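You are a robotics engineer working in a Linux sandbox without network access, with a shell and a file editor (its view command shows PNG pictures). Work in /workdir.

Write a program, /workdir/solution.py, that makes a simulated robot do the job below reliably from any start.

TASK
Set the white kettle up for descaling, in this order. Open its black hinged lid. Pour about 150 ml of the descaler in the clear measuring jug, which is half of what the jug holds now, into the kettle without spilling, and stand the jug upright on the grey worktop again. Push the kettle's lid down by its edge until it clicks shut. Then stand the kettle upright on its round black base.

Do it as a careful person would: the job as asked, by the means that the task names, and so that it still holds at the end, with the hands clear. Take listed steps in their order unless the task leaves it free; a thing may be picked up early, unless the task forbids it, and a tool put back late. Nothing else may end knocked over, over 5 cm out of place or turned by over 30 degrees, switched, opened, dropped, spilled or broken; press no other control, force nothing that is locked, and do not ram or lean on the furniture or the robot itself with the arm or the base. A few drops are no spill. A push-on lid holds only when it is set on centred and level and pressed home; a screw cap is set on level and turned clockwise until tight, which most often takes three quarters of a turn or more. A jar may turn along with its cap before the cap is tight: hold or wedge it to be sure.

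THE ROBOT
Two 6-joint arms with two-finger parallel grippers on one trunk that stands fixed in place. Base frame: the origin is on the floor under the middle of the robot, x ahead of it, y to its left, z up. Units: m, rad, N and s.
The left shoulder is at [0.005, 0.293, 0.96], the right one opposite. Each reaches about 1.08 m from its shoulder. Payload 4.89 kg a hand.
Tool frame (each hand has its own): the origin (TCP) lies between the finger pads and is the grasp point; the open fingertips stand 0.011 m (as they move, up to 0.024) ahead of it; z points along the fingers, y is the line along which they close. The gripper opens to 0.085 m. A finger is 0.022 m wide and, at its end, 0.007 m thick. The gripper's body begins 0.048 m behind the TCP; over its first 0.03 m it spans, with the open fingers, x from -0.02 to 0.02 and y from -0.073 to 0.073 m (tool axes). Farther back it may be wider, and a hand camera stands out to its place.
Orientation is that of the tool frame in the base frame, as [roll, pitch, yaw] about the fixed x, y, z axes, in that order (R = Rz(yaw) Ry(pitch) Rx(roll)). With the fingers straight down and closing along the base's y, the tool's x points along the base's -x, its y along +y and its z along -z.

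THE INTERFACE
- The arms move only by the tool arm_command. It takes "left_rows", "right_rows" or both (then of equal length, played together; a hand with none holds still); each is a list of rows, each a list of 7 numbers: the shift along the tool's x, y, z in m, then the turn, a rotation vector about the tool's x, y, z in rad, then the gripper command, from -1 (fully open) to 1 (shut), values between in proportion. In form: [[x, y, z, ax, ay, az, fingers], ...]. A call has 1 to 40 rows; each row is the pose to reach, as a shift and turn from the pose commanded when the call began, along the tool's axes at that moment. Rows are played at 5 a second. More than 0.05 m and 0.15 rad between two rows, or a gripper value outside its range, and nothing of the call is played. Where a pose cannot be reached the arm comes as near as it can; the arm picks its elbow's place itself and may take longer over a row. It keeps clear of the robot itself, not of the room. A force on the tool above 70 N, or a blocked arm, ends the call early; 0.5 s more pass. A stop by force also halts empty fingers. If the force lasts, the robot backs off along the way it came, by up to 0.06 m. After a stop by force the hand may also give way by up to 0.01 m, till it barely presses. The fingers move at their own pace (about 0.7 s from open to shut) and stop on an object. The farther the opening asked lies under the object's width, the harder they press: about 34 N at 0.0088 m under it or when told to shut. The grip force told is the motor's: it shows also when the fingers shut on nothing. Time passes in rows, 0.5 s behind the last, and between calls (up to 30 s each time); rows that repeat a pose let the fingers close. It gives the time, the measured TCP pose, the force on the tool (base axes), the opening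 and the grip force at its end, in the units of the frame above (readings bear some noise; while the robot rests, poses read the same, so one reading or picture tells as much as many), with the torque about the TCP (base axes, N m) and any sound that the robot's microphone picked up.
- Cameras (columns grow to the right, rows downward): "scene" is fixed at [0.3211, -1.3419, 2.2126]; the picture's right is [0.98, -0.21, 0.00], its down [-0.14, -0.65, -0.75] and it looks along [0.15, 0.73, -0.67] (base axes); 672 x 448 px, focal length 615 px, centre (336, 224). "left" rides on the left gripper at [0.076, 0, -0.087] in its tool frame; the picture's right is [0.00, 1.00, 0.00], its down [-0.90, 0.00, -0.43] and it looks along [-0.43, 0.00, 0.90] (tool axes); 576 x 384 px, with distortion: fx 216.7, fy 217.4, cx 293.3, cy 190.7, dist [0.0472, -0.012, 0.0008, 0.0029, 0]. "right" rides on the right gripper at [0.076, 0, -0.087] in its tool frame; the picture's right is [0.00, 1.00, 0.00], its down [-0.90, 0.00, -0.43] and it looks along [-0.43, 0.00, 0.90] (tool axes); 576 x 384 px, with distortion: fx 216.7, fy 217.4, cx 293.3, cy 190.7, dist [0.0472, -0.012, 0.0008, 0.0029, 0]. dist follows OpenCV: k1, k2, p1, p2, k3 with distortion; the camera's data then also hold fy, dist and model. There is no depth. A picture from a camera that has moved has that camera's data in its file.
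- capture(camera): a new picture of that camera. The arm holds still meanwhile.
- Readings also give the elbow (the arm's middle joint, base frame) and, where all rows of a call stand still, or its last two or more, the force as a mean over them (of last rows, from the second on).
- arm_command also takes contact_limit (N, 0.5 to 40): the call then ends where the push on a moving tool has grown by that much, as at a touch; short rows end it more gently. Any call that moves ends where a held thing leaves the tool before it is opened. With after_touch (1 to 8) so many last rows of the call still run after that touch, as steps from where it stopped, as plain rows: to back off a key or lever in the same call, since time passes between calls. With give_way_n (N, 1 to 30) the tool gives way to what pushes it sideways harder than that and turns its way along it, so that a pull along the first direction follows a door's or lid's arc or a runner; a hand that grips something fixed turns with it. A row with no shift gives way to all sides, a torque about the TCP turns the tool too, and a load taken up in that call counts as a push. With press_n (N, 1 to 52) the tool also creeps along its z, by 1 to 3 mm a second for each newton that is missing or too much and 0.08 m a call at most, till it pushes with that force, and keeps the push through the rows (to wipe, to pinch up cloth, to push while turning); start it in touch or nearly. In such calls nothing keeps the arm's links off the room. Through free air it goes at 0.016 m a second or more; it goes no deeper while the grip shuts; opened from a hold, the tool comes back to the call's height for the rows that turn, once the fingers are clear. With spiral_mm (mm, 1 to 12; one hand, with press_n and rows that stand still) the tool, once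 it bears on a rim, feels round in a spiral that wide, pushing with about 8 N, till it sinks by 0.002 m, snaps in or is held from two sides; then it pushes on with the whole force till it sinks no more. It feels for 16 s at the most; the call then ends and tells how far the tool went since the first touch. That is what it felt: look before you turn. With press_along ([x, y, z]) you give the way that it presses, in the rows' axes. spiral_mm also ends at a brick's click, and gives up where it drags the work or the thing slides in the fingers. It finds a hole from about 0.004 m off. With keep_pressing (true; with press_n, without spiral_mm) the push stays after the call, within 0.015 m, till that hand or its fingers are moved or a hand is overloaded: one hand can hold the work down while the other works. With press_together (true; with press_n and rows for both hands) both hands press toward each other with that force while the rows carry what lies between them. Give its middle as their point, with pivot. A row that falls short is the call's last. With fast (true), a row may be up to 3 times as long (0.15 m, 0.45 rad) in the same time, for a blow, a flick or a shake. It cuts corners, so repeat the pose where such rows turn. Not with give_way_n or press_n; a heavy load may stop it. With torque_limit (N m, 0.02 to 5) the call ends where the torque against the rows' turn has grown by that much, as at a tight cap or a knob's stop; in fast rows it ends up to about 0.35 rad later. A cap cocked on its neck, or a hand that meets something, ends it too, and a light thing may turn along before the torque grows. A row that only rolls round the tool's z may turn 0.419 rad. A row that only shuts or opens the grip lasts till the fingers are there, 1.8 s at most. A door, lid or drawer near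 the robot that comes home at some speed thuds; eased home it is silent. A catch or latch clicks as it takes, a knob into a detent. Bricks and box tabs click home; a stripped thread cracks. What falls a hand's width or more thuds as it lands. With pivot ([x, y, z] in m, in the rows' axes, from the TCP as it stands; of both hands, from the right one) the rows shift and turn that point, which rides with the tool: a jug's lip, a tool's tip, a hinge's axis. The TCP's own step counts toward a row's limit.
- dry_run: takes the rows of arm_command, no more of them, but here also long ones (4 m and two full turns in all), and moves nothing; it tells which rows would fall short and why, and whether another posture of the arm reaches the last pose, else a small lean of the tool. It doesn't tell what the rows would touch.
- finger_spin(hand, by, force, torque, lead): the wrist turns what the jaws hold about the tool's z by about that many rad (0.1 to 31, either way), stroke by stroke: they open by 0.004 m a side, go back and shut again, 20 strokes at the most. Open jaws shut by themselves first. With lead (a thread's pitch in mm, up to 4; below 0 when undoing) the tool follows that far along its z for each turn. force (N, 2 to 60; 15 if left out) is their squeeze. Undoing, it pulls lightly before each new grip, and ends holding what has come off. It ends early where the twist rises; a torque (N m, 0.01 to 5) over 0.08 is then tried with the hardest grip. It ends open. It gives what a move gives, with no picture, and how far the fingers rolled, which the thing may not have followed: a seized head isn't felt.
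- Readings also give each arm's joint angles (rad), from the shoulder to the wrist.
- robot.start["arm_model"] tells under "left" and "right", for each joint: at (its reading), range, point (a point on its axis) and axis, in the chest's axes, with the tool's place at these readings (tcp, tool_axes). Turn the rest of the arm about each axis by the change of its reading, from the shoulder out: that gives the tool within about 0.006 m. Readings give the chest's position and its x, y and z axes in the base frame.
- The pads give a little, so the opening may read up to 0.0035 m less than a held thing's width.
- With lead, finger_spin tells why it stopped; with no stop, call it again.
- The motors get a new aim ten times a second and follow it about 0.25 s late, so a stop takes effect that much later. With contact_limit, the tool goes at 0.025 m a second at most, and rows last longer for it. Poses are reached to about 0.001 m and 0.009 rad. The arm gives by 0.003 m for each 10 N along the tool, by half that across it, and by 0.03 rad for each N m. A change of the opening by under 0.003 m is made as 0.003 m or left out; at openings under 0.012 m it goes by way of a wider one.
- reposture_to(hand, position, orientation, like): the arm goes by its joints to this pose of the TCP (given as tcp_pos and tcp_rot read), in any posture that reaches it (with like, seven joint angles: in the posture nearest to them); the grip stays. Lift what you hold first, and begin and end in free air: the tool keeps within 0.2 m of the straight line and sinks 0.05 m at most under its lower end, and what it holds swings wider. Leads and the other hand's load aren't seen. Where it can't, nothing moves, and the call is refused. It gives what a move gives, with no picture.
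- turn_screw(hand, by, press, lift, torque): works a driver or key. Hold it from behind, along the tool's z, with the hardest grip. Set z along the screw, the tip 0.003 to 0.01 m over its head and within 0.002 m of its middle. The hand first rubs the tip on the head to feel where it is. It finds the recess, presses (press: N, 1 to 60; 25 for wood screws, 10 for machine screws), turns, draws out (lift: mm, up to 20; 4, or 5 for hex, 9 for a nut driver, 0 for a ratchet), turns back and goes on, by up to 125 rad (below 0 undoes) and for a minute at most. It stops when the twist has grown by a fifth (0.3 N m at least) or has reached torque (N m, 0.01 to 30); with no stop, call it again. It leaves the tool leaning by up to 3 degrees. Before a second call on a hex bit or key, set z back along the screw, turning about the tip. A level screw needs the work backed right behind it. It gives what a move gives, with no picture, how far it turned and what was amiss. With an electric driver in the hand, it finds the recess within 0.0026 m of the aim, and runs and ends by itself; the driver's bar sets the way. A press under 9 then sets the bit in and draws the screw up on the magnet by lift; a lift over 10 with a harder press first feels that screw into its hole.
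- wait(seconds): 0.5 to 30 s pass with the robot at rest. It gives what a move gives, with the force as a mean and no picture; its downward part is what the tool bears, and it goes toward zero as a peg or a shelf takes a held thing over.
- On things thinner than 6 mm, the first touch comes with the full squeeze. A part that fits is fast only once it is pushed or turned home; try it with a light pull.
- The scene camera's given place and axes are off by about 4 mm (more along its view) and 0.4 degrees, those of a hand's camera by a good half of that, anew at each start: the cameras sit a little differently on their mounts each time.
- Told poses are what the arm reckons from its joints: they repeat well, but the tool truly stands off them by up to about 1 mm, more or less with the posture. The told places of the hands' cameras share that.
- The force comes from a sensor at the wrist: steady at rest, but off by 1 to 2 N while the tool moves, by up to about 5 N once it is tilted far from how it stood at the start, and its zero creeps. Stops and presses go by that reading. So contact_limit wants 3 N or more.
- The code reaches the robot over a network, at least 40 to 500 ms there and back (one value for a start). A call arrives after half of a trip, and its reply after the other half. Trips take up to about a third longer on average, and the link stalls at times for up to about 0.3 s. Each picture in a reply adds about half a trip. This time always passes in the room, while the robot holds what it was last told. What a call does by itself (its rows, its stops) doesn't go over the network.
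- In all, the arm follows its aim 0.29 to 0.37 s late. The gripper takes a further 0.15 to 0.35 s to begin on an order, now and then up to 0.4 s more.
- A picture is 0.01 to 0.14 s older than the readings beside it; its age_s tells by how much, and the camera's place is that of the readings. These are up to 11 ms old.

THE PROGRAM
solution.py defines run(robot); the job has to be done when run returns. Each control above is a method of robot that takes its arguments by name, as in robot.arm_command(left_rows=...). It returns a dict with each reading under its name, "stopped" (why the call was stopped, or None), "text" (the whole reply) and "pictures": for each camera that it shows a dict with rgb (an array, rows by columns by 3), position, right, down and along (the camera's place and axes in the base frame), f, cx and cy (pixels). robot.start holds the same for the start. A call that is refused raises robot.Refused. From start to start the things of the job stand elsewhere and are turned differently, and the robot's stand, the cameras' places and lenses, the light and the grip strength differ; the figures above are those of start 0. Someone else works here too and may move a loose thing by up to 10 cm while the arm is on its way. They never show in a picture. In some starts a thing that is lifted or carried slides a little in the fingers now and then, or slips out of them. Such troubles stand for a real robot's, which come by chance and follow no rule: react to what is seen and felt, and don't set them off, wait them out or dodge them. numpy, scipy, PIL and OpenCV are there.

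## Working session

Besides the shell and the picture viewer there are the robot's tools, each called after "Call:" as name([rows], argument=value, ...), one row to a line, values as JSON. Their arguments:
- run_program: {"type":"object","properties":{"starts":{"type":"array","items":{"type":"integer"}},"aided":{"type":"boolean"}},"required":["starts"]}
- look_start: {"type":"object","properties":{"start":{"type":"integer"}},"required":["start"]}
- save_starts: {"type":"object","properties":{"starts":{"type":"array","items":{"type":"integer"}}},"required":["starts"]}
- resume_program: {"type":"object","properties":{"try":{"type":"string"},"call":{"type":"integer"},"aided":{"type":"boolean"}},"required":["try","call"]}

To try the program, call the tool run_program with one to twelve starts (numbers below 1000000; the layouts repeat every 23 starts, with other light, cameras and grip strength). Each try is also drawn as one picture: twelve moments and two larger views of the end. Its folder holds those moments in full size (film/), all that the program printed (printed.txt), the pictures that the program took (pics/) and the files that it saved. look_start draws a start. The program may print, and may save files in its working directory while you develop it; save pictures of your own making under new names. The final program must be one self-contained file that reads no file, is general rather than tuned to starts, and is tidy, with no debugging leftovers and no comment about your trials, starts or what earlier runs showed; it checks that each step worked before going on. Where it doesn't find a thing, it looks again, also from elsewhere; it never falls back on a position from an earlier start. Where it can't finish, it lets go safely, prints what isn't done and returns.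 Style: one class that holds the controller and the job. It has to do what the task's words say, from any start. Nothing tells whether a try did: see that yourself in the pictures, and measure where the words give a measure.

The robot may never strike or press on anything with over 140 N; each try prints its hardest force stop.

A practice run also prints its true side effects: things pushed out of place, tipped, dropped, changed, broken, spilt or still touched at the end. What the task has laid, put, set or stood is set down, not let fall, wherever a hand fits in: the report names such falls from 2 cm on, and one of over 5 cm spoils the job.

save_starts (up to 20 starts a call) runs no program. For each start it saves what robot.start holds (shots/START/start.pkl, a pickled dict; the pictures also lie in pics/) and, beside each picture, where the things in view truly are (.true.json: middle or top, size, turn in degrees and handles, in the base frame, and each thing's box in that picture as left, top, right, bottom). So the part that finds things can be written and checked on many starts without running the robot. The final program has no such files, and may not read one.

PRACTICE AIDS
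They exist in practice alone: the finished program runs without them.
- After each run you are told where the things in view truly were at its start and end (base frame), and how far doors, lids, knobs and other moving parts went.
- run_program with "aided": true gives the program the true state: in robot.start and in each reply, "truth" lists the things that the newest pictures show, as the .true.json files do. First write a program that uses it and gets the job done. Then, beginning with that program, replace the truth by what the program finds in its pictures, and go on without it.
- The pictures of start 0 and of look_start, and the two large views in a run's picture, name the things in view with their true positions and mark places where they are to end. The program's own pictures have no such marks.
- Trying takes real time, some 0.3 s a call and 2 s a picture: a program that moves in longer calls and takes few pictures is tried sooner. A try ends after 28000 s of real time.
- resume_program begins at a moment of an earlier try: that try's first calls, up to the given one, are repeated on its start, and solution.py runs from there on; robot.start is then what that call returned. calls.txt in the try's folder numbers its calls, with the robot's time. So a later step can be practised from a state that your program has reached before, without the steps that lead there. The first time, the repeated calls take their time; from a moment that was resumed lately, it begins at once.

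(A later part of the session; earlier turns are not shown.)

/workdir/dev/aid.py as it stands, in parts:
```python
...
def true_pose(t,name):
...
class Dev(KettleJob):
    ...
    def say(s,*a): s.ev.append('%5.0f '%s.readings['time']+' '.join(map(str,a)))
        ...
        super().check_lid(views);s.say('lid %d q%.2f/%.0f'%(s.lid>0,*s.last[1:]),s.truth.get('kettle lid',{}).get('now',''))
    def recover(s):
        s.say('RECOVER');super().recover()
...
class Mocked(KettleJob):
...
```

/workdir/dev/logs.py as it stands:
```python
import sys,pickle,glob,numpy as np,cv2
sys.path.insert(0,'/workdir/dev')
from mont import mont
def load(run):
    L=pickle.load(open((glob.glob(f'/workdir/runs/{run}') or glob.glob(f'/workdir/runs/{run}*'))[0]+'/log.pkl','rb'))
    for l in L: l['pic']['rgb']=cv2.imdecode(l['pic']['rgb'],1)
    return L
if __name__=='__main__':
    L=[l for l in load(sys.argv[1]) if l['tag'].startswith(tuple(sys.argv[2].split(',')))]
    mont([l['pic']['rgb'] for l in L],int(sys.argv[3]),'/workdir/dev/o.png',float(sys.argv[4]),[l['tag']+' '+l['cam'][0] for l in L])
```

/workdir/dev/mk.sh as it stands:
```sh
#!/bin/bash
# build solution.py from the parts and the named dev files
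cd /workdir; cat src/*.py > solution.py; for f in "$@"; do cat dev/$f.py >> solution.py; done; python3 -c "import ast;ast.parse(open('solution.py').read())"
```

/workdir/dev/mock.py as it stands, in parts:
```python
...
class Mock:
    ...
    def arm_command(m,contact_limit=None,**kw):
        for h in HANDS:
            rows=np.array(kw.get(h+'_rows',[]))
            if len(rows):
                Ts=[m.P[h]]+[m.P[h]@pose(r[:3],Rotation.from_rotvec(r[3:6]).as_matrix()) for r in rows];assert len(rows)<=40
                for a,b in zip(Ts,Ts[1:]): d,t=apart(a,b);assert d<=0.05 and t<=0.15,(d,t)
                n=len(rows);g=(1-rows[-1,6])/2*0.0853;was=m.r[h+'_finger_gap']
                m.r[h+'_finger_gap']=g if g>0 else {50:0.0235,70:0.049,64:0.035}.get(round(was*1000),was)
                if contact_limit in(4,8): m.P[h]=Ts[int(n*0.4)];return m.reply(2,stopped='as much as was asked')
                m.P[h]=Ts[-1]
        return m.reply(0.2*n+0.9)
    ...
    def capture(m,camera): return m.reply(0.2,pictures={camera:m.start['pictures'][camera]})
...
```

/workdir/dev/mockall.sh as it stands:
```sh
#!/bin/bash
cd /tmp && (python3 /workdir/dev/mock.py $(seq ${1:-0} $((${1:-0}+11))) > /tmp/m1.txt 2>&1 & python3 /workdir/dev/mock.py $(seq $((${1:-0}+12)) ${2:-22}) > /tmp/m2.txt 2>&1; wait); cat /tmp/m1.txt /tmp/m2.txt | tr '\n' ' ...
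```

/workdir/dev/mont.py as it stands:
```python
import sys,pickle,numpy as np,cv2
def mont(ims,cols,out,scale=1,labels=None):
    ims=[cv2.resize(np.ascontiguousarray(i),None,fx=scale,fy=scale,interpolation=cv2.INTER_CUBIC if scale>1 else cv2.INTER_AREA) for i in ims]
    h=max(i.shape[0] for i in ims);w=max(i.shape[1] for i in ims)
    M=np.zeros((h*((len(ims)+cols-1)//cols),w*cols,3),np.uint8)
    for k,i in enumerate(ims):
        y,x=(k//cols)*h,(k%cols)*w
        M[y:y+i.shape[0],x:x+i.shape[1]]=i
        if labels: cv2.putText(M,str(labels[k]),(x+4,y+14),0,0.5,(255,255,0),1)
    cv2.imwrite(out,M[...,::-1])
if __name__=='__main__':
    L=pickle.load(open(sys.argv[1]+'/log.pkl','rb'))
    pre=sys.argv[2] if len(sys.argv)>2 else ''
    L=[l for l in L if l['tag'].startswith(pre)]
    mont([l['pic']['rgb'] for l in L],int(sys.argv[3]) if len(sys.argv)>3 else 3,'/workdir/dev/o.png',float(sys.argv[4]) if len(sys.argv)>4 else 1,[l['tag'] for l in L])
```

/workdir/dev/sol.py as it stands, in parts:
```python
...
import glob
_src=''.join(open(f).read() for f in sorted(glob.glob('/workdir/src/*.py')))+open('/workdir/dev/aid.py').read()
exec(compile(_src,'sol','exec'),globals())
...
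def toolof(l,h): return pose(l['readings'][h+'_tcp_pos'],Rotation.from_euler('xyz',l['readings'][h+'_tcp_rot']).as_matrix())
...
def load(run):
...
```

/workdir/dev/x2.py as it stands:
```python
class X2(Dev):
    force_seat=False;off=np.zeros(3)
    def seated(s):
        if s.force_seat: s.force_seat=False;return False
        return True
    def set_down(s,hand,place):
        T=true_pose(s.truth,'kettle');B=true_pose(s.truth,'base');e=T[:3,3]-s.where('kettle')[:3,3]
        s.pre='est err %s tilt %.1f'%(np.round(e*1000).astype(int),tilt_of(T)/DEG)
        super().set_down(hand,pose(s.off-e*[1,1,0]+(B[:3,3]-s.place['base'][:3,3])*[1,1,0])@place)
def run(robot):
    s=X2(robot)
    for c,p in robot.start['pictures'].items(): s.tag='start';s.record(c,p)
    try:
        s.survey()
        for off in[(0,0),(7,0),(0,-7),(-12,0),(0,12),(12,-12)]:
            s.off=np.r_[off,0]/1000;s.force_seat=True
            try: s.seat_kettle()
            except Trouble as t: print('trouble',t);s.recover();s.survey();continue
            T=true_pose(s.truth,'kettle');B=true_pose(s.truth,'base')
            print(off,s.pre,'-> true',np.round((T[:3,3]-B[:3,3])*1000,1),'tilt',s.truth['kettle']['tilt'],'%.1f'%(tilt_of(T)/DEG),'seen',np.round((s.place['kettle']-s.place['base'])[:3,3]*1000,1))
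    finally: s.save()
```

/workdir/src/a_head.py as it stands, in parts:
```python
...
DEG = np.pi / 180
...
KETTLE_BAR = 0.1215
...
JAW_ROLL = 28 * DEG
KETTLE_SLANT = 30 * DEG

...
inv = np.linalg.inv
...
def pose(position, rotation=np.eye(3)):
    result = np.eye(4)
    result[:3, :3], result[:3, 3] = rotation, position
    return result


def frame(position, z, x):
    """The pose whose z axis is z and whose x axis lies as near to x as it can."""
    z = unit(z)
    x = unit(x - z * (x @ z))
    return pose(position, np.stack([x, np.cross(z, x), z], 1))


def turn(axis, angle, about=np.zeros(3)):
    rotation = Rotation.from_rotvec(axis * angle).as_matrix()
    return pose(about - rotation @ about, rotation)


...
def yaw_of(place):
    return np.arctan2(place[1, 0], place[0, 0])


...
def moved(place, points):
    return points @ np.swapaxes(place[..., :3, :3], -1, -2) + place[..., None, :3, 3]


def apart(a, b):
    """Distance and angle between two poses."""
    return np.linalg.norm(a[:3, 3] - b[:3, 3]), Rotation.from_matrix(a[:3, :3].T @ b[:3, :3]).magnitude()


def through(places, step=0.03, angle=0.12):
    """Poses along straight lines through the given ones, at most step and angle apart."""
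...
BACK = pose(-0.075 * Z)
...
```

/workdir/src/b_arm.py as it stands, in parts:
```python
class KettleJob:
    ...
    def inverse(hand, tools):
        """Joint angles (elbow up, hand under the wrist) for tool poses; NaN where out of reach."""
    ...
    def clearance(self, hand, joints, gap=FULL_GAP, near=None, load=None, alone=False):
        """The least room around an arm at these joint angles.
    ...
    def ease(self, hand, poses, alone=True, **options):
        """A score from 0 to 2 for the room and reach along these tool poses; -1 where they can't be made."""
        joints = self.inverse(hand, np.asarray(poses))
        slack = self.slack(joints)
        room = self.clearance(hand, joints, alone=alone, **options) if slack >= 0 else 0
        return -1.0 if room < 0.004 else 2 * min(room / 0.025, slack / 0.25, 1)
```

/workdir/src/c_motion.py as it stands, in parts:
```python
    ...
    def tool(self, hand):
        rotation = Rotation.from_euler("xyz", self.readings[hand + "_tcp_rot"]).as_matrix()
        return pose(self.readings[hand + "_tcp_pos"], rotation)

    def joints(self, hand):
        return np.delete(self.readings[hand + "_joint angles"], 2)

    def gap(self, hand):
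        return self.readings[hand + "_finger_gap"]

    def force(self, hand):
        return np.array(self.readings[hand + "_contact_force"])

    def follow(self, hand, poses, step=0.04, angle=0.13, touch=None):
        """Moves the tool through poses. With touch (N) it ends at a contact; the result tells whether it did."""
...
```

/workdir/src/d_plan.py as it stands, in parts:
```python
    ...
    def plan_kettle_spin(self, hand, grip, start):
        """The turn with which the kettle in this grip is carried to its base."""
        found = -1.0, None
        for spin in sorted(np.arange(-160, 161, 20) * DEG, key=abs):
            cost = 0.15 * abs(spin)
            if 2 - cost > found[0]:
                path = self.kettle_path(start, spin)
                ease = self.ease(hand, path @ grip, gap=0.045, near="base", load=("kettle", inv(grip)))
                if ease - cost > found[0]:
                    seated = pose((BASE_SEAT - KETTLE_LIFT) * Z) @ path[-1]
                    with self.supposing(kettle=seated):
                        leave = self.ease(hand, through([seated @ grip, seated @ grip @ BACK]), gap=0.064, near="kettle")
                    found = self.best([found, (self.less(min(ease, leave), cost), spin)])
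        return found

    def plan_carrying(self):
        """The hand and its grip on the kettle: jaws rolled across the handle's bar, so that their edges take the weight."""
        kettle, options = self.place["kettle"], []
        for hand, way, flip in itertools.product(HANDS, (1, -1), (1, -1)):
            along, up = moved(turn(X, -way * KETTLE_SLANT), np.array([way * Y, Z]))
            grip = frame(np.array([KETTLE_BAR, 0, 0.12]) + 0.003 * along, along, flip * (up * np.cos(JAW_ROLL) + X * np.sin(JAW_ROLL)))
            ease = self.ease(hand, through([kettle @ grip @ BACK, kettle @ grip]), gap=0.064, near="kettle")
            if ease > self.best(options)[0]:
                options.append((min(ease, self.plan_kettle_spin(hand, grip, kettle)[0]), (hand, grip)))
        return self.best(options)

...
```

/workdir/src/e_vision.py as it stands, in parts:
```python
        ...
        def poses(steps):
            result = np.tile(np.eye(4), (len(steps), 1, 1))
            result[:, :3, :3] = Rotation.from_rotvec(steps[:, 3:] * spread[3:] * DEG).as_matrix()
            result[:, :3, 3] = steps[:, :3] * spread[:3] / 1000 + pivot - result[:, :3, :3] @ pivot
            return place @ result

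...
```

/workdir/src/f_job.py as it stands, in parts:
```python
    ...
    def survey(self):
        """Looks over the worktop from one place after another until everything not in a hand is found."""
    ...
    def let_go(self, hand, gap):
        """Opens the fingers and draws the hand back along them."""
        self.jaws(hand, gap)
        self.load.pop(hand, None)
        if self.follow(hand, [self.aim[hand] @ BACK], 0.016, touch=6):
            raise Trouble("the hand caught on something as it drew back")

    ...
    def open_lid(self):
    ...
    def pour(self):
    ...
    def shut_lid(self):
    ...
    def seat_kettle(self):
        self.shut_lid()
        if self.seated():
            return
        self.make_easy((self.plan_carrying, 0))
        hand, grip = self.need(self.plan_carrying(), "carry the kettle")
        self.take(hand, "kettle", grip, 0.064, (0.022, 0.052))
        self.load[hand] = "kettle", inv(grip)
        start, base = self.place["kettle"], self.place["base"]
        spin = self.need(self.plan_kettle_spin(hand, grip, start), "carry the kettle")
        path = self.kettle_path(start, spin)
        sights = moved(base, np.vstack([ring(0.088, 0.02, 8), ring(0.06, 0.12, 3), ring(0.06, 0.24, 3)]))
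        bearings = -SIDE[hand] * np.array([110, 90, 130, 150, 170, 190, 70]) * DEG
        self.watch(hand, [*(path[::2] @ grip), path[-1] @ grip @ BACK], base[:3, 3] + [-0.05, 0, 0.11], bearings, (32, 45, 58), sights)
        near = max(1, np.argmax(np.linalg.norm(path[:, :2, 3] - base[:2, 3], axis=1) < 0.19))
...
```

View /workdir/dev/o.png

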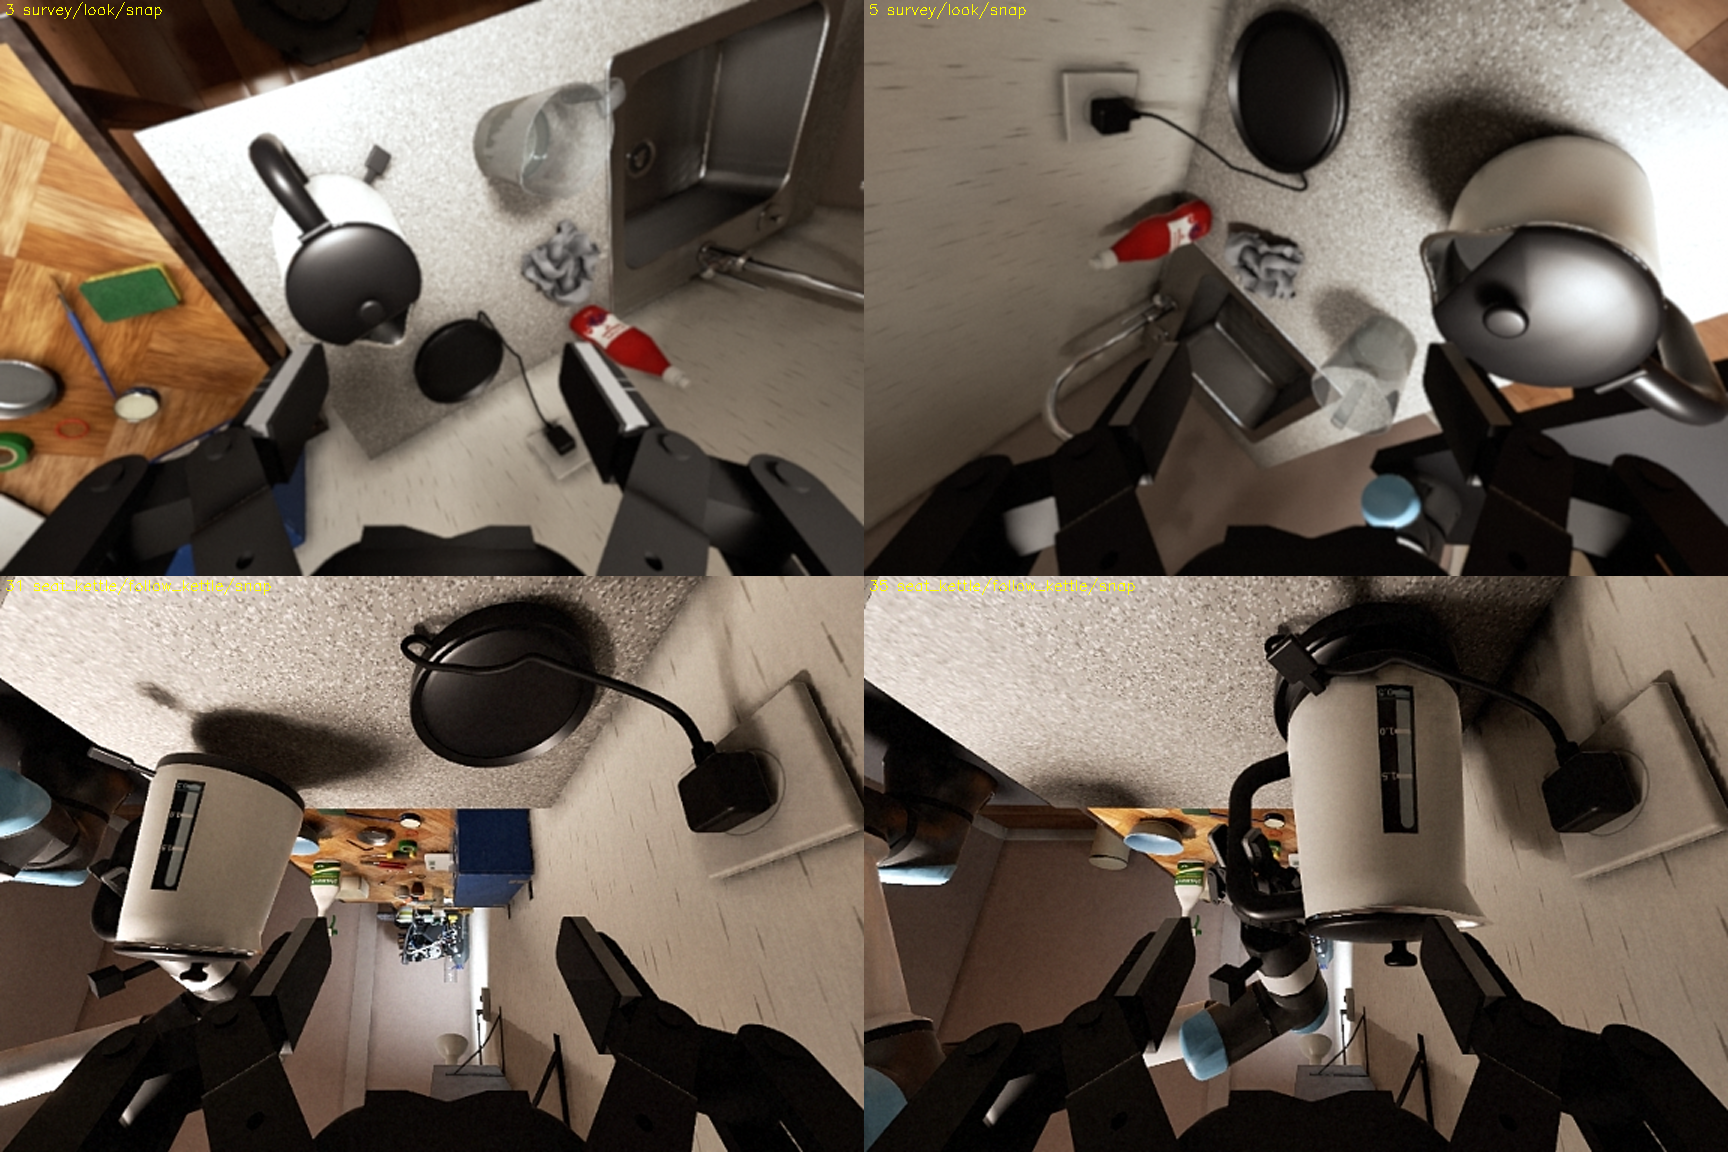

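Call:
run_program(starts=[5,9], aided=true)

```text
start 5: the program ran to its end; ended at 305 s after 102 calls; force stops 0; side effects: none; picture: runs/021_start5/film.png
truly, at the start (base frame, m): kettle lid middle [0.508, -0.227, 1.109], turned to -0.0 degrees (shut 0.0, open 82.0); measuring jug middle [0.479, 0.065, 0.982], turned 110.0 degrees; kettle middle [0.48, -0.231, 1.008], turned -171.0 degrees; sink unit worktop top [0.649, -0.075, 0.91], turned -90.0 degrees; kettle base top [0.829, -0.128, 0.927], turned -62.0 degrees
truly, at the end (base frame, m): kettle lid middle [0.83, -0.128, 1.125], turned to -0.0 degrees (shut 0.0, open 82.0); measuring jug middle [0.479, 0.065, 0.982], turned 110.0 degrees; kettle middle [0.802, -0.135, 1.024], turned -166.0 degrees; sink unit worktop top [0.649, -0.075, 0.91], turned -90.0 degrees; kettle switch middle [0.755, -0.047, 0.948], turned to -0.0 degrees (shut 0.0, open 14.0); kettle base cord middle [0.832, -0.049, 0.979]; kettle plug middle [0.949, -0.04, 1.08], turned -90.0 degrees; kettle base middle [0.829, -0.128, 0.921], turned 28.0 degrees
truly, parts that move: kettle lid turns from 0 (shut) to 82 (open) degrees: -0 at the start, -0 to -0 on the way, -0 at the end; kettle switch turns from 0 (shut) to 14 (open) degrees: -0 at the start, -0 to -0 on the way, -0 at the end; top left spares cabinet drawer slides from 0 (shut) to 117 (open) mm: 0 at the start, 0 to 0 on the way, 0 at the end; middle left spares cabinet drawer slides from 0 (shut) to 117 (open) mm: 0 at the start, 0 to 0 on the way, 0 at the end
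(0, 0) est err [ 1  4 -1] tilt 0.7 -> true [ 1.   3.9 16.2] tilt 0 0.2 seen [ 1.  3. 17.]
trouble the hand met something on its way to the kettle
trouble the hand met something on its way to the kettle
trouble the hand met something on its way to the kettle
trouble the hand met something on its way to the kettle
trouble the hand met something on its way to the kettle

start 9: the program crashed; ended at 130 s after 57 calls; force stops 0; side effects: kettle is still touched; picture: runs/021_start9/film.png
truly, at the start (base frame, m): kettle lid middle [0.456, -0.076, 1.109], turned to -0.0 degrees (shut 0.0, open 82.0); measuring jug middle [0.535, 0.136, 0.982], turned -77.0 degrees; kettle middle [0.459, -0.103, 1.008], turned -83.0 degrees; sink unit worktop top [0.649, -0.025, 0.91], turned -90.0 degrees; kettle base top [0.848, -0.114, 0.927], turned -102.0 degrees; kettle switch middle [0.366, -0.139, 0.932], turned to -0.0 degrees (shut 0.0, open 14.0)
truly, at the end (base frame, m): kettle lid middle [0.851, -0.115, 1.125], turned to -0.0 degrees (shut 0.0, open 82.0); measuring jug middle [0.535, 0.136, 0.982], turned -77.0 degrees; kettle middle [0.823, -0.114, 1.024], turned 180.0 degrees; sink unit worktop top [0.649, -0.025, 0.91], turned -90.0 degrees; kettle switch middle [0.8, -0.017, 0.948], turned to 0.0 degrees (shut 0.0, open 14.0); kettle plug middle [0.949, 0.01, 1.08], turned -90.0 degrees; kettle base middle [0.849, -0.114, 0.921], turned -12.0 degrees; kettle base cord middle [0.876, 0.028, 0.961]; washing-up liquid middle [0.891, 0.215, 1.022], turned -80.0 degrees; crumpled cloth middle [0.723, 0.171, 0.942], turned -150.0 degrees; middle left spares cabinet drawer middle [0.875, -0.504, 0.873], slid to 0.0 (shut 0.0, open 0.117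)
truly, parts that move: kettle lid turns from 0 (shut) to 82 (open) degrees: -0 at the start, -0 to -0 on the way, -0 at the end; kettle switch turns from 0 (shut) to 14 (open) degrees: -0 at the start, -0 to -0 on the way, 0 at the end; top left spares cabinet drawer slides from 0 (shut) to 117 (open) mm: 0 at the start, 0 to 0 on the way, 0 at the end; middle left spares cabinet drawer slides from 0 (shut) to 117 (open) mm: 0 at the start, 0 to 0 on the way, 0 at the end
(0, 0) est err [-1  1 -2] tilt 0.5 -> true [ 2.5 -0.1 16.1] tilt 0 0.1 seen [ 2.3 -0.7 17. ]
trouble the hand caught on something as it drew back
Traceback (most recent call last):
  File "solution.py", line 1411, in run
    try: s.seat_kettle()
         ~~~~~~~~~~~~~^^
  File "solution.py", line 1262, in seat_kettle
    self.set_down(hand, pose((BASE_SEAT - KETTLE_LIFT) * Z) @ above)
    ~~~~~~~~~~~~~^^^^^^^^^^^^^^^^^^^^^^^^^^^^^^^^^^^^^^^^^^^^^^^^^^^
  File "solution.py", line 1403, in set_down
    super().set_down(hand,pose(s.off-e*[1,1,0]+(B[:3,3]-s.place['base'][:3,3])*[1,1,0])@place)
    ~~~~~~~~~~~~~~~~^^^^^^^^^^^^^^^^^^^^^^^^^^^^^^^^^^^^^^^^^^^^^^^^^^^^^^^^^^^^^^^^^^^^^^^^^^
  File "solution.py", line 1049, in set_down
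    self.let_go(hand, 0.064 if name == "kettle" else 0.07)
    ~~~~~~~~~~~^^^^^^^^^^^^^^^^^^^^^^^^^^^^^^^^^^^^^^^^^^^
  File "solution.py", line 1036, in let_go
    raise Trouble("the hand caught on something as it drew back")
RuntimeError: the hand caught on something as it drew back

During handling of the above exception, another exception occurred:

Traceback (most recent call last):
  File "solution.py", line 1412, in run
    except Trouble as t: print('trouble',t);s.recover();s.survey();continue
                                            ~~~~~~~~~^^
  File "solution.py", line 1344, in recover
    s.say('RECOVER');super().recover()
                     ~~~~~~~~~~~~~~~^^
  File "solution.py", line 1090, in recover
    self.let_go(hand, min(max(self.gap(hand) + 0.022, 0.05), 0.07))
    ~~~~~~~~~~~^^^^^^^^^^^^^^^^^^^^^^^^^^^^^^^^^^^^^^^^^^^^^^^^^^^^
  File "solution.py", line 1036, in let_go
    raise Trouble("the hand caught on something as it drew back")
RuntimeError: the hand caught on something as it drew back
```

```bash
cd /workdir && cut -c1-170 runs/021_start9/events.txt | tail -14; cut -c1-170 runs/021_start5/events.txt | sed -n '12,24p'; tail -14 runs/021_start9/calls.txt; ls runs/021_start9/ runs/021_start9/pics | head -30
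```

```text
   65 fit seat_kettle/follow_kettle 12 kettle* q0.39/152 mv [4 -4 1|-0.5 0.6 0.0] err [-1 0 1|0.5 0.5 0.0] gap32.4/39
   65 fit seat_kettle/follow_kettle 12 base q0.45/33 mv [1 0 0|-0.0 0.0 -1.0] err [0 2 0|-0.0 0.0 -50.7]
   68 fit seat_kettle/follow_kettle 14 kettle* q0.38/152 mv [0 -2 1|-0.5 -0.0 0.3] err [0 -1 1|0.2 0.1 0.3] gap32.4/39
   68 fit seat_kettle/follow_kettle 14 base q0.52/34 mv [0 0 0|-0.0 -0.0 -0.5] err [0 2 0|-0.0 0.0 -51.1]
   80 fit seat_kettle/follow_kettle 16 kettle q0.52/205 mv [-2 0 -1|-0.0 -0.0 0.1] err [0 1 0|0.1 -0.1 -0.5]
   80 fit seat_kettle/follow_kettle 16 base q0.49/46 mv [2 -1 -2|0.0 -0.0 0.3] err [0 0 -2|-0.0 -0.0 -50.8]
   93 fit take/reach_for 17 kettle q0.59/63 mv [-1 0 0|-0.0 0.0 1.1] err [0 0 1|0.1 -0.0 0.6]
  110 fit seat_kettle/follow_kettle 19 kettle* q0.45/153 mv [-14 -8 13|-4.0 8.2 -2.1] err [1 -1 -1|-1.3 -0.2 -0.4] gap33.2/33
  110 fit seat_kettle/follow_kettle 19 base q0.60/33 mv [-2 1 0|-0.0 -0.0 -0.2] err [0 2 0|-0.0 0.0 -51.0]
  113 fit seat_kettle/follow_kettle 21 kettle* q0.46/152 mv [0 -10 0|-1.7 0.1 3.3] err [1 -1 -1|-0.8 -0.2 -0.1] gap33.2/34
  113 fit seat_kettle/follow_kettle 21 base q0.53/30 mv [0 1 0|-0.0 0.0 2.8] err [0 2 0|0.0 0.0 -48.2]
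  118 fit seat_kettle/follow_kettle 23 kettle* q0.46/155 mv [0 -2 0|-0.4 0.1 0.7] err [0 0 0|-0.4 0.3 -0.1] gap33.2/34
  118 fit seat_kettle/follow_kettle 23 base q0.56/30 mv [0 0 0|-0.0 -0.0 -3.4] err [0 2 0|-0.0 0.0 -51.6]
  127 RECOVER
   78 fit seat_kettle/follow_kettle 14 kettle q0.51/206 mv [-2 -6 -1|-0.0 -0.0 3.1] err [1 2 0|0.0 -0.2 -0.3]
   78 fit seat_kettle/follow_kettle 14 base q0.46/44 mv [1 0 -2|-0.0 -0.0 -1.8] err [0 -1 -2|-0.0 -0.0 -47.2]
   93 fit take/reach_for 15 kettle q0.56/60 mv [0 1 0|0.0 0.1 -1.0] err [1 3 1|0.1 -0.1 -1.3]
   99 RECOVER
  124 search survey/look 18 kettle q0.48/326 err [2 3 1|0.1 -0.0 -0.8]
  124 search survey/look 18 base q0.57/86 err [-1 -1 0|0.0 0.0 77.4]
  124 search survey/look 18 jug q0.48/297 err [-1 0 0|0.0 0.0 0.0]
  124 lid 0 q0.13/38 -0.0
  138 fit take/reach_for 19 kettle q0.58/61 mv [-2 0 0|0.0 0.0 -1.8] err [0 3 1|0.1 -0.0 -2.5]
  143 RECOVER
  169 search survey/look 22 kettle q0.50/326 err [2 3 1|0.0 -0.1 -0.8]
  169 search survey/look 22 base q0.58/86 err [-1 -2 0|0.0 0.0 -72.7]
  169 search survey/look 22 jug q0.48/297 err [-1 1 0|0.0 0.0 -0.0]
44 110.2 s capture
45 112.9 s arm_command
46 113.0 s capture
47 113.3 s capture
48 117.7 s arm_command
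49 117.8 s capture
50 118.2 s capture
51 120.5 s arm_command
52 121.5 s arm_command
53 123.9 s arm_command
54 125.2 s arm_command
55 126.6 s arm_command
56 128.5 s arm_command
57 129.8 s arm_command
runs/021_start9/:
calls.txt
events.txt
film
film.png
log.pkl
pics
printed.txt
solution.py

runs/021_start9/pics:
000_left.json
000_left.png
000_right.json
000_right.png
000_scene.json
000_scene.png
004_right.json
004_right.png
008_left.json
008_left.png
012_right.json
012_right.png
015_right.json
015_right.png
023_left.json
023_left.png
024_right.json
024_right.png
027_left.json
```

View /workdir/runs/021_start9/film.png

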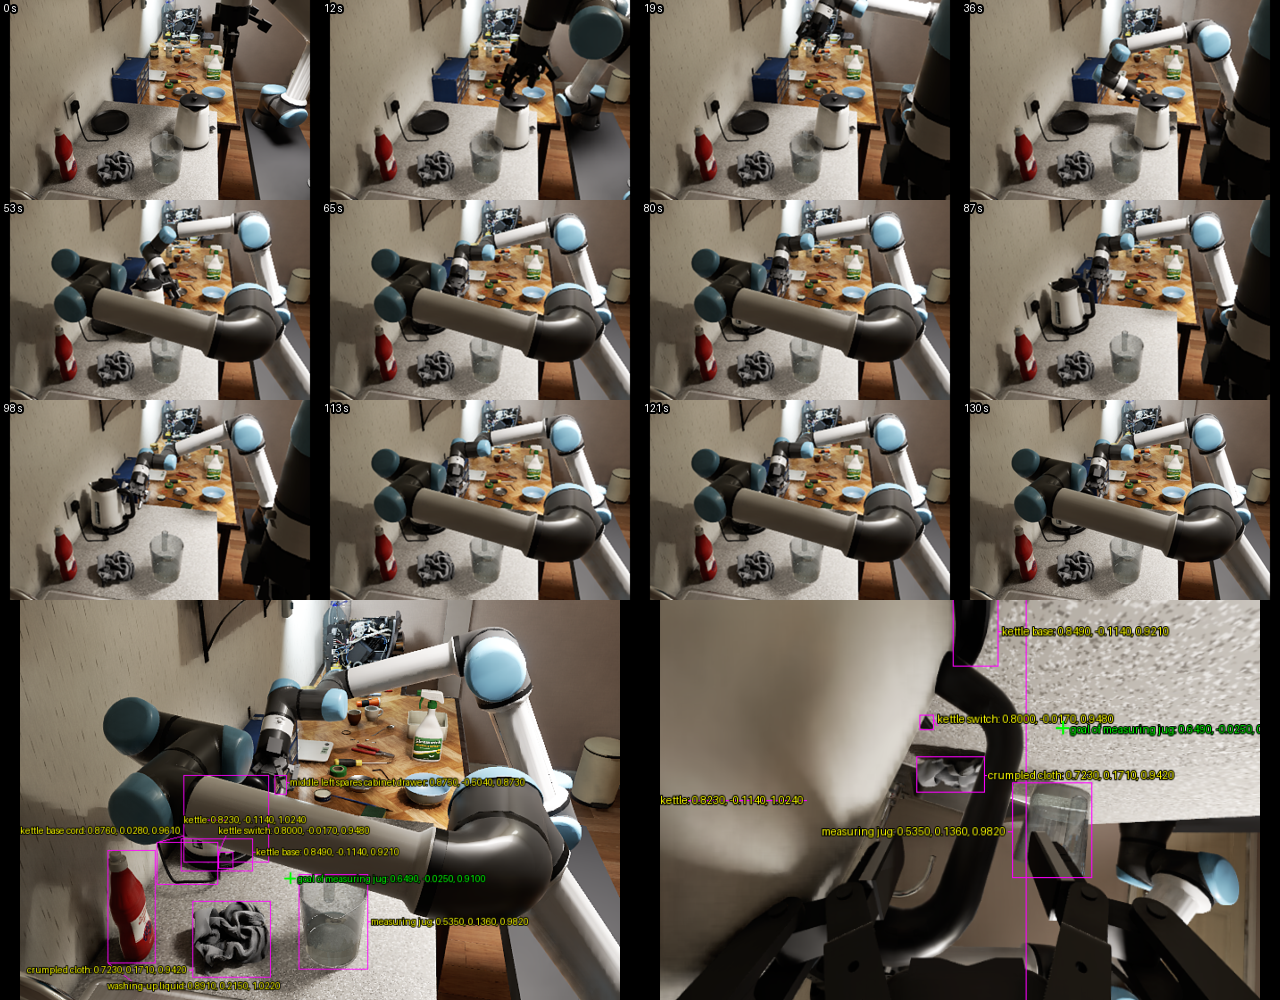

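```bash
cd /workdir && awk '$2>88 && $2<103' runs/021_start5/calls.txt; cp solution.py /tmp/keep.py; cat > solution.py <<'E'
import pickle
def run(robot):
    print(robot.start['text'][:900])
    r=robot.capture(camera='right');pickle.dump({k:v for k,v in r.items()},open('r.pkl','wb'))
E
```

```text
33 93.3 s arm_command
34 93.4 s capture
35 94.9 s arm_command
36 98.9 s arm_command
37 100.1 s arm_command
```

Call:
resume_program(try="021_start5", call=36, aided=true)

```text
start 5: the program ran to its end; ended at 99 s after 1 calls; force stops 0; side effects: none; picture: runs/022_start5/film.png
truly, at the start (base frame, m): kettle lid middle [0.508, -0.227, 1.109], turned to -0.0 degrees (shut 0.0, open 82.0); measuring jug middle [0.479, 0.065, 0.982], turned 110.0 degrees; kettle middle [0.48, -0.231, 1.008], turned -171.0 degrees; sink unit worktop top [0.649, -0.075, 0.91], turned -90.0 degrees; kettle base top [0.829, -0.128, 0.927], turned -62.0 degrees
truly, at the end (base frame, m): kettle lid middle [0.829, -0.127, 1.125], turned to -0.0 degrees (shut 0.0, open 82.0); measuring jug middle [0.479, 0.065, 0.982], turned 110.0 degrees; kettle middle [0.801, -0.133, 1.024], turned -166.0 degrees; sink unit worktop top [0.649, -0.075, 0.91], turned -90.0 degrees; kettle base top [0.829, -0.128, 0.927], turned -62.0 degrees; kettle switch middle [0.755, -0.045, 0.948], turned to -0.0 degrees (shut 0.0, open 14.0); kettle base cord middle [0.833, -0.05, 0.978]; kettle base middle [0.829, -0.128, 0.921], turned 28.0 degrees; kettle plug middle [0.949, -0.04, 1.08], turned -90.0 degrees; crumpled cloth middle [0.723, 0.121, 0.942], turned -150.0 degrees; top sink unit drawer middle [0.586, -0.095, 0.779], slid to 0.0 (shut 0.0, open 0.475); washing-up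 liquid middle [0.891, 0.165, 1.022], turned -80.0 degrees; second sink unit drawer middle [0.586, -0.095, 0.635], slid to 0.0 (shut 0.0, open 0.475); aa battery middle [0.852, -0.555, 0.933], turned -90.0 degrees
truly, parts that move: kettle lid turns from 0 (shut) to 82 (open) degrees: -0 at the start, -0 to -0 on the way, -0 at the end; kettle switch turns from 0 (shut) to 14 (open) degrees: -0 at the start, -0 to -0 on the way, -0 at the end; top sink unit drawer slides from 0 (shut) to 475 (open) mm: 0 at the start, 0 to 0 on the way, 0 at the end; second sink unit drawer slides from 0 (shut) to 475 (open) mm: 0 at the start, 0 to 0 on the way, 0 at the end; top left spares cabinet drawer slides from 0 (shut) to 117 (open) mm: 0 at the start, 0 to 0 on the way, 0 at the end; middle left spares cabinet drawer slides from 0 (shut) to 117 (open) mm: 0 at the start, 0 to 0 on the way, 0 at the end
time: 98.9
left_tcp_pos: [0.3201, 0.58, 1.3213]
left_tcp_rot: [3.138, 0.002, 3.138]
left_contact_force: [0.1, -0.1, 0.1]
left_moment: [0.03, 0.01, -0.01]
left_finger_gap: 0.0851
left_gripper_force: 0.1
left_joint angles: [-1.007, -0.382, 0.0, 1.391, 1.012, 1.571, -1.009]
left_elbow: [-0.0189, 0.2829, 1.3541]
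right_tcp_pos: [0.7091, -0.1463, 1.0492]
right_tcp_rot: [2.461, 0.869, 0.944]
right_contact_force: [0.0, 0.5, 1.2]
right_moment: [0.18, 0.0, 0.02]
right_finger_gap: 0.0644
right_gripper_force: 0.0
right_joint angles: [0.492, 0.744, 0.0, 0.972, 1.239, 2.543, 2.618]
right_elbow: [0.3101, -0.2781, 1.2731]
right joints allow a turn about the tool's z of: [0.349, -5.585]
chest position: [0.0001, -0.0, 0.96]
chest axes: [[1.0, -0.0001, 0.0], [0.0001, 1.0, 0.0001], [0.0, -0.0001, 1.0]]
stopped in row 6 (right hand): the force on the tool changed by as much as was asked; the commanded pose n
```

```bash
cd /workdir && cp /tmp/keep.py solution.py && cat > /tmp/v3.py <<'E'
import sys;sys.path.insert(0,'/workdir/dev')
from sol import *
r=pickle.load(open('/workdir/runs/022_start5/r.pkl','rb'));tr={t['name']:t for t in r['truth']};K=true_pose(tr,'kettle');T=pose(r['right_tcp_pos'],Rotation.from_euler('xyz',r['right_tcp_rot']).as_matrix())
print(inv(K)@T);print(tr['kettle']);L=load('021_start5');l=L[15];print(inv(true_pose(l['truth'],'kettle'))@toolof(l,'right'));print(l['truth']['kettle']['yaw'],true_pose(l['truth'],'kettle')[:3,3],K[:3,3],yaw_of(K)/DEG)
cv2.imwrite('/workdir/dev/o.png',cv2.resize((255*(r['pictures']['right']['rgb'][...,::-1]/255.)**.6).astype(np.uint8),None,fx=2,fy=2))
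E
python3 /tmp/v3.py
```

```text
Traceback (most recent call last):
  File "/tmp/v3.py", line 3, in <module>
    r=pickle.load(open('/workdir/runs/022_start5/r.pkl','rb'));tr={t['name']:t for t in r['truth']};K=true_pose(tr,'kettle');T=pose(r['right_tcp_pos'],Rotation.from_euler('xyz',r['right_tcp_rot']).as_matrix())
                                                                                                                                    ~^^^^^^^^^^^^^^^^^
KeyError: 'right_tcp_pos'
```

View /workdir/dev/o.png

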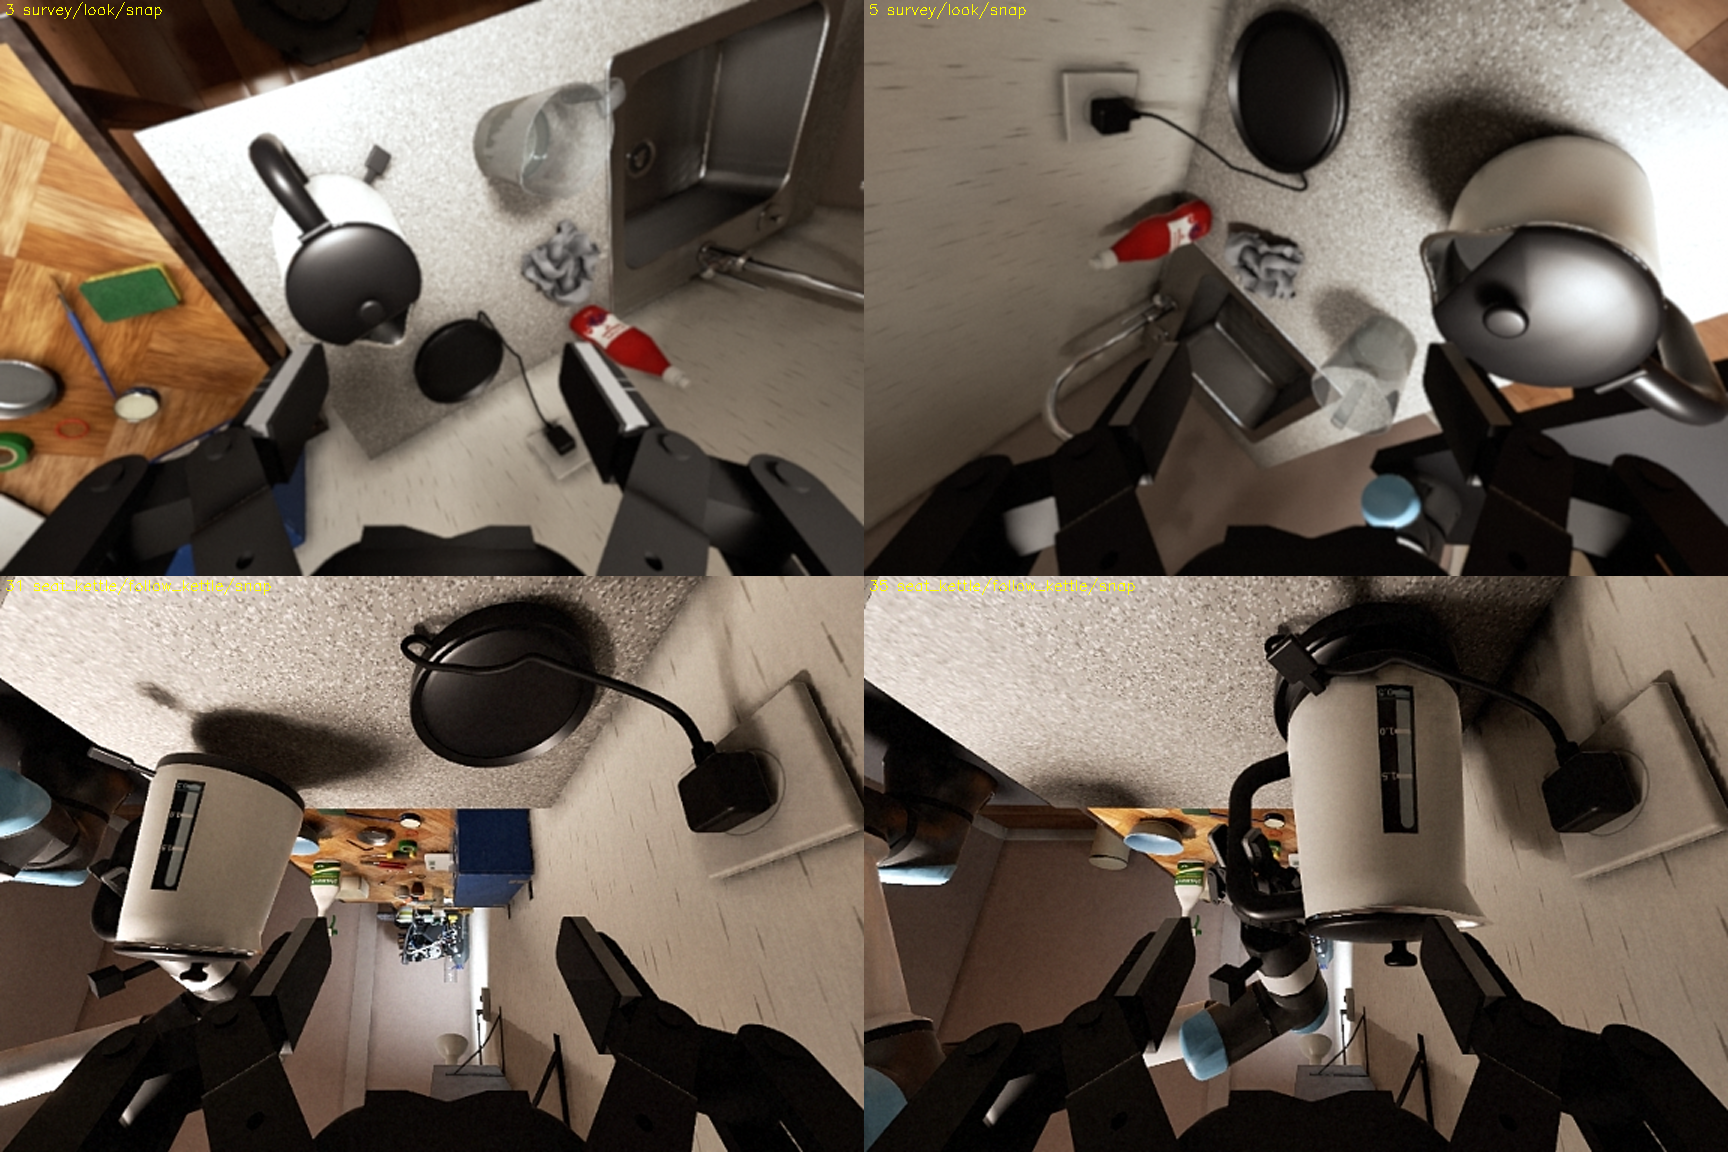

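```bash
cd /workdir && sed -i "s/pose(r\['right_tcp_pos'\],Rotation.from_euler('xyz',r\['right_tcp_rot'\])/pose([0.7091,-0.1463,1.0492],Rotation.from_euler('xyz',[2.461,0.869,0.944])/" /tmp/v3.py && python3 /tmp/v3.py
```

```text
[[-0.4906 -0.8703  0.0427  0.1215]
 [-0.4186  0.2783  0.8644 -0.0088]
 [-0.7642  0.4062 -0.5009  0.1232]
 [ 0.      0.      0.      1.    ]]
{'name': 'kettle', 'centre': [0.801, -0.133, 1.024], 'size': [0.219, 0.156, 0.196], 'yaw': -166.0, 'tilt': 0, 'foot_top_z': [0.926, 1.122], 'handles': [[0.711, -0.155, 1.039]]}
[[-0.4701 -0.8825  0.0104  0.1214]
 [-0.4364  0.2427  0.8664 -0.0614]
 [-0.7672  0.4027 -0.4992  0.1577]
 [ 0.      0.      0.      1.    ]]
-168.0 [ 0.83   -0.1241  0.9262] [ 0.8293 -0.1262  0.926 ] -166.42387215165883
```

View /workdir/dev/o.png

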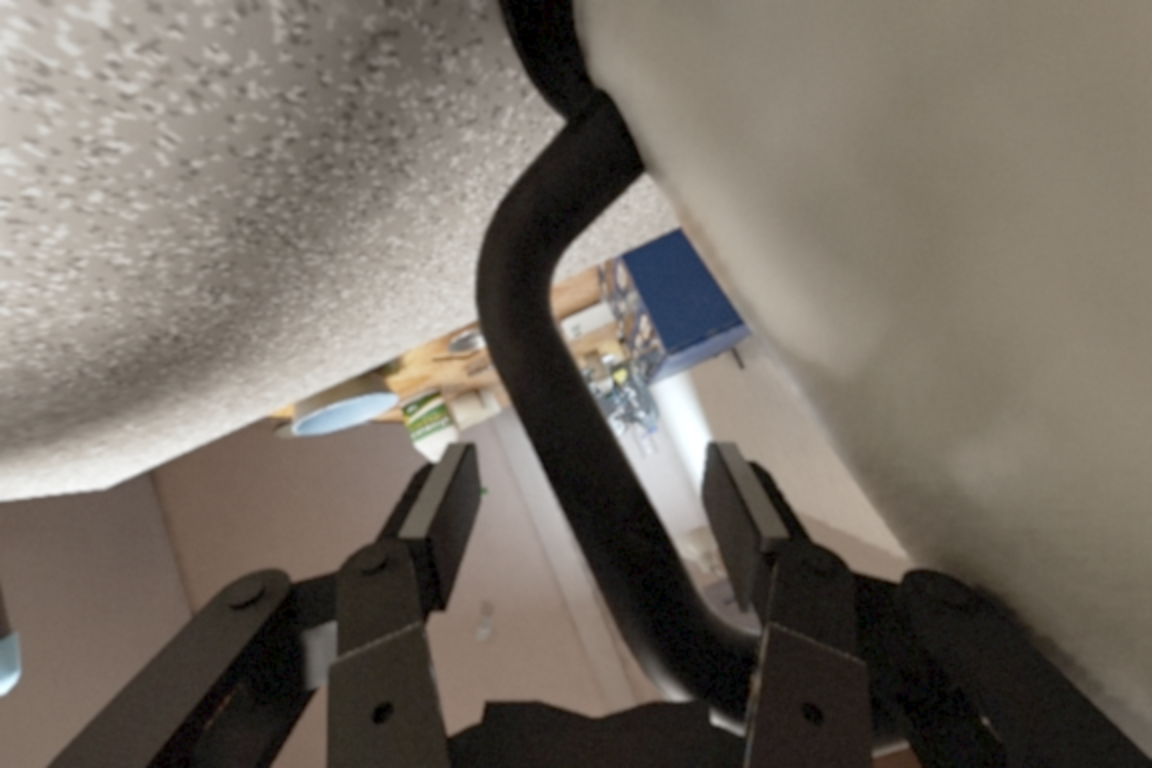

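```bash
cd /workdir && python3 - <<'E'
p='src/d_plan.py';s=open(p).read()
a=s.index("            along, up = moved(turn(X");b=s.index("            ease = self.ease(hand, through([kettle @ grip @ BACK")
s=s[:a]+'''            level = frame(np.array([KETTLE_BAR, 0, 0.115]), way * Y, flip * (Z * np.cos(JAW_ROLL) + X * np.sin(JAW_ROLL)))
            grip = level @ turn(Y, -flip * KETTLE_SLANT) @ pose(0.002 * Z)
'''+s[b:]
s=s.replace("gap=0.064","gap=0.058");open(p,'w').write(s)
p='src/f_job.py';s=open(p).read();s=s.replace('grip, 0.064, (0.022','grip, 0.058, (0.022').replace('self.let_go(hand, 0.064 if name == "kettle" else 0.07)','self.let_go(hand, min(self.gap(hand) + 0.02, 0.07))');open(p,'w').write(s)
p='src/a_head.py';s=open(p).read();s=s.replace('KETTLE_SLANT = 30','KETTLE_SLANT = 37');open(p,'w').write(s)
p='dev/mock.py';s=open(p).read();s=s.replace('64:0.035','58:0.035');open(p,'w').write(s)
p='dev/aid.py';s=open(p).read()
s=s.replace("    def recover(s):","""    def follow(s,hand,poses,*a,**k):
        r=super().follow(hand,poses,*a,**k)
        if r: import sys;s.say('touch',sys._getframe(1).f_code.co_name,sys._getframe(2).f_code.co_name,'short %.1f'%(apart(poses[-1],s.tool(hand))[0]*1000),s.force(hand))
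        return r
    def recover(s):""");open(p,'w').write(s)
E
python3 - <<'E'
import sys;sys.path.insert(0,'/workdir/dev')
from sol import *
for way,flip in itertools.product((1,-1),(1,-1)):
    level = frame(np.array([KETTLE_BAR, 0, 0.115]), way * Y, flip * (Z * np.cos(JAW_ROLL) + X * np.sin(JAW_ROLL)));g=level @ turn(Y, -flip * KETTLE_SLANT) @ pose(0.002 * Z)
    P=moved(g,np.array([(x,y*sg,z) for sg in(1,-1) for x in(-.012,.012) for y,z in[(0.065,-0.03),(0.065,-0.046),(0.037,0.018),(0.045,0.008)]]))
    print(g[:3,2],g[:3,1],'wall',(np.hypot(*P[:,:2].T)-(0.078-0.104*P[:,2])).min(),'handle',np.hypot(np.maximum(np.abs(P[:,1])-0.011,0),np.maximum(0.167-P[:,2],0)).min())
E
dev/mk.sh aid && dev/mockall.sh | cut -c1-70 | paste - - 
```

```text
[-0.2825  0.7986 -0.5314] [ 0.8829  0.     -0.4695] wall 0.009171163850591649 handle 0.004140014003499618
[-0.2825  0.7986 -0.5314] [-0.8829  0.      0.4695] wall 0.009171163850591649 handle 0.004140014003499618
[-0.2825 -0.7986 -0.5314] [-0.8829  0.      0.4695] wall 0.009171163850591649 handle 0.004140014003499618
[-0.2825 -0.7986 -0.5314] [ 0.8829  0.     -0.4695] wall 0.009171163850591649 handle 0.004140014003499618
0: slide4 W P W Done.   sim 194 calls 83 cpu 4.8 	1: W P W Done.   sim 185 calls 74 cpu 3.4 
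2: slide4 W P W Done.   sim 221 calls 83 cpu 3.7 	3: slide4 W P W Done.   sim 213 calls 82 cpu 3.9 
4: slide4 W P W Done.   sim 200 calls 84 cpu 4.4 	5: W P W Done.   sim 194 calls 75 cpu 4.1 
6: slide4 W P W Done.   sim 207 calls 82 cpu 3.5 	7: slide4 W P W Done.   sim 213 calls 84 cpu 12.2 
8: W P W Done.   sim 185 calls 75 cpu 3.7 	9: W P W Done.   sim 189 calls 76 cpu 3.1 
10: slide4 W P W Done.   sim 212 calls 85 cpu 3.9 	11: slide4 W P W Done.   sim 209 calls 84 cpu 3.6 
12: slide4 W P W Done.   sim 230 calls 87 cpu 4.5 	13: slide4 W P W Done.   sim 213 calls 84 cpu 3.9 
14: W P W Done.   sim 192 calls 76 cpu 3.1 	15: slide4 W P W Done.   sim 198 calls 82 cpu 3.7 
16: slide4 W P W Done.   sim 225 calls 84 cpu 3.4 	17: W P W Done.   sim 196 calls 74 cpu 3.2 
18: slide4 W P W Done.   sim 201 calls 82 cpu 3.1 	19: W P W Done.   sim 187 calls 75 cpu 3.8 
20: W P Trouble at 150 s: no free way for the right arm. Trouble at 16	21: W P W Done.   sim 175 calls 74 cpu 2.8 
22: slide4 W P W Done.   sim 216 calls 84 cpu 13.9 	
```

```bash
cd /workdir && sed -i 's/KETTLE_BAR, 0, 0.115/KETTLE_BAR, 0, 0.106/' src/d_plan.py && dev/mk.sh aid && dev/mockall.sh | grep -v "W P W Done"; cat > /tmp/d1.py <<'E'
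import sys;sys.argv=['x'];exec(open('/workdir/dev/mock.py').read().split("if __name__")[0])
import traceback
np.set_printoptions(precision=3,suppress=True)
for st in(20,):
    m=Mock(st);s=Mocked(m)
    s.survey();s.open_lid();s.pour();s.shut_lid()
    try: s.seat_kettle()
    except Exception as e:
        tb=e.__traceback__
        while tb.tb_next: tb=tb.tb_next
        L=tb.tb_frame.f_locals;print([f.name for f in traceback.extract_tb(e.__traceback__)],L['goal'][:3],s.inverse('right',L['goal'][None]),s.clearance('right',s.inverse('right',L['goal'][None])),s.load.keys(),{k:(v[:2,3],yaw_of(v)/DEG) for k,v in s.place.items()},s.joints('right'))
E
cd /tmp; python3 /tmp/d1.py
```

```text
W Poured 150 ml of 300 ml.
W 
```

```bash
cd /workdir && sed -i "s/print('trouble',t);s.recover();s.survey();continue/print('trouble',t);break/" dev/x2.py && dev/mk.sh aid x2
```

```text
(no output)
```

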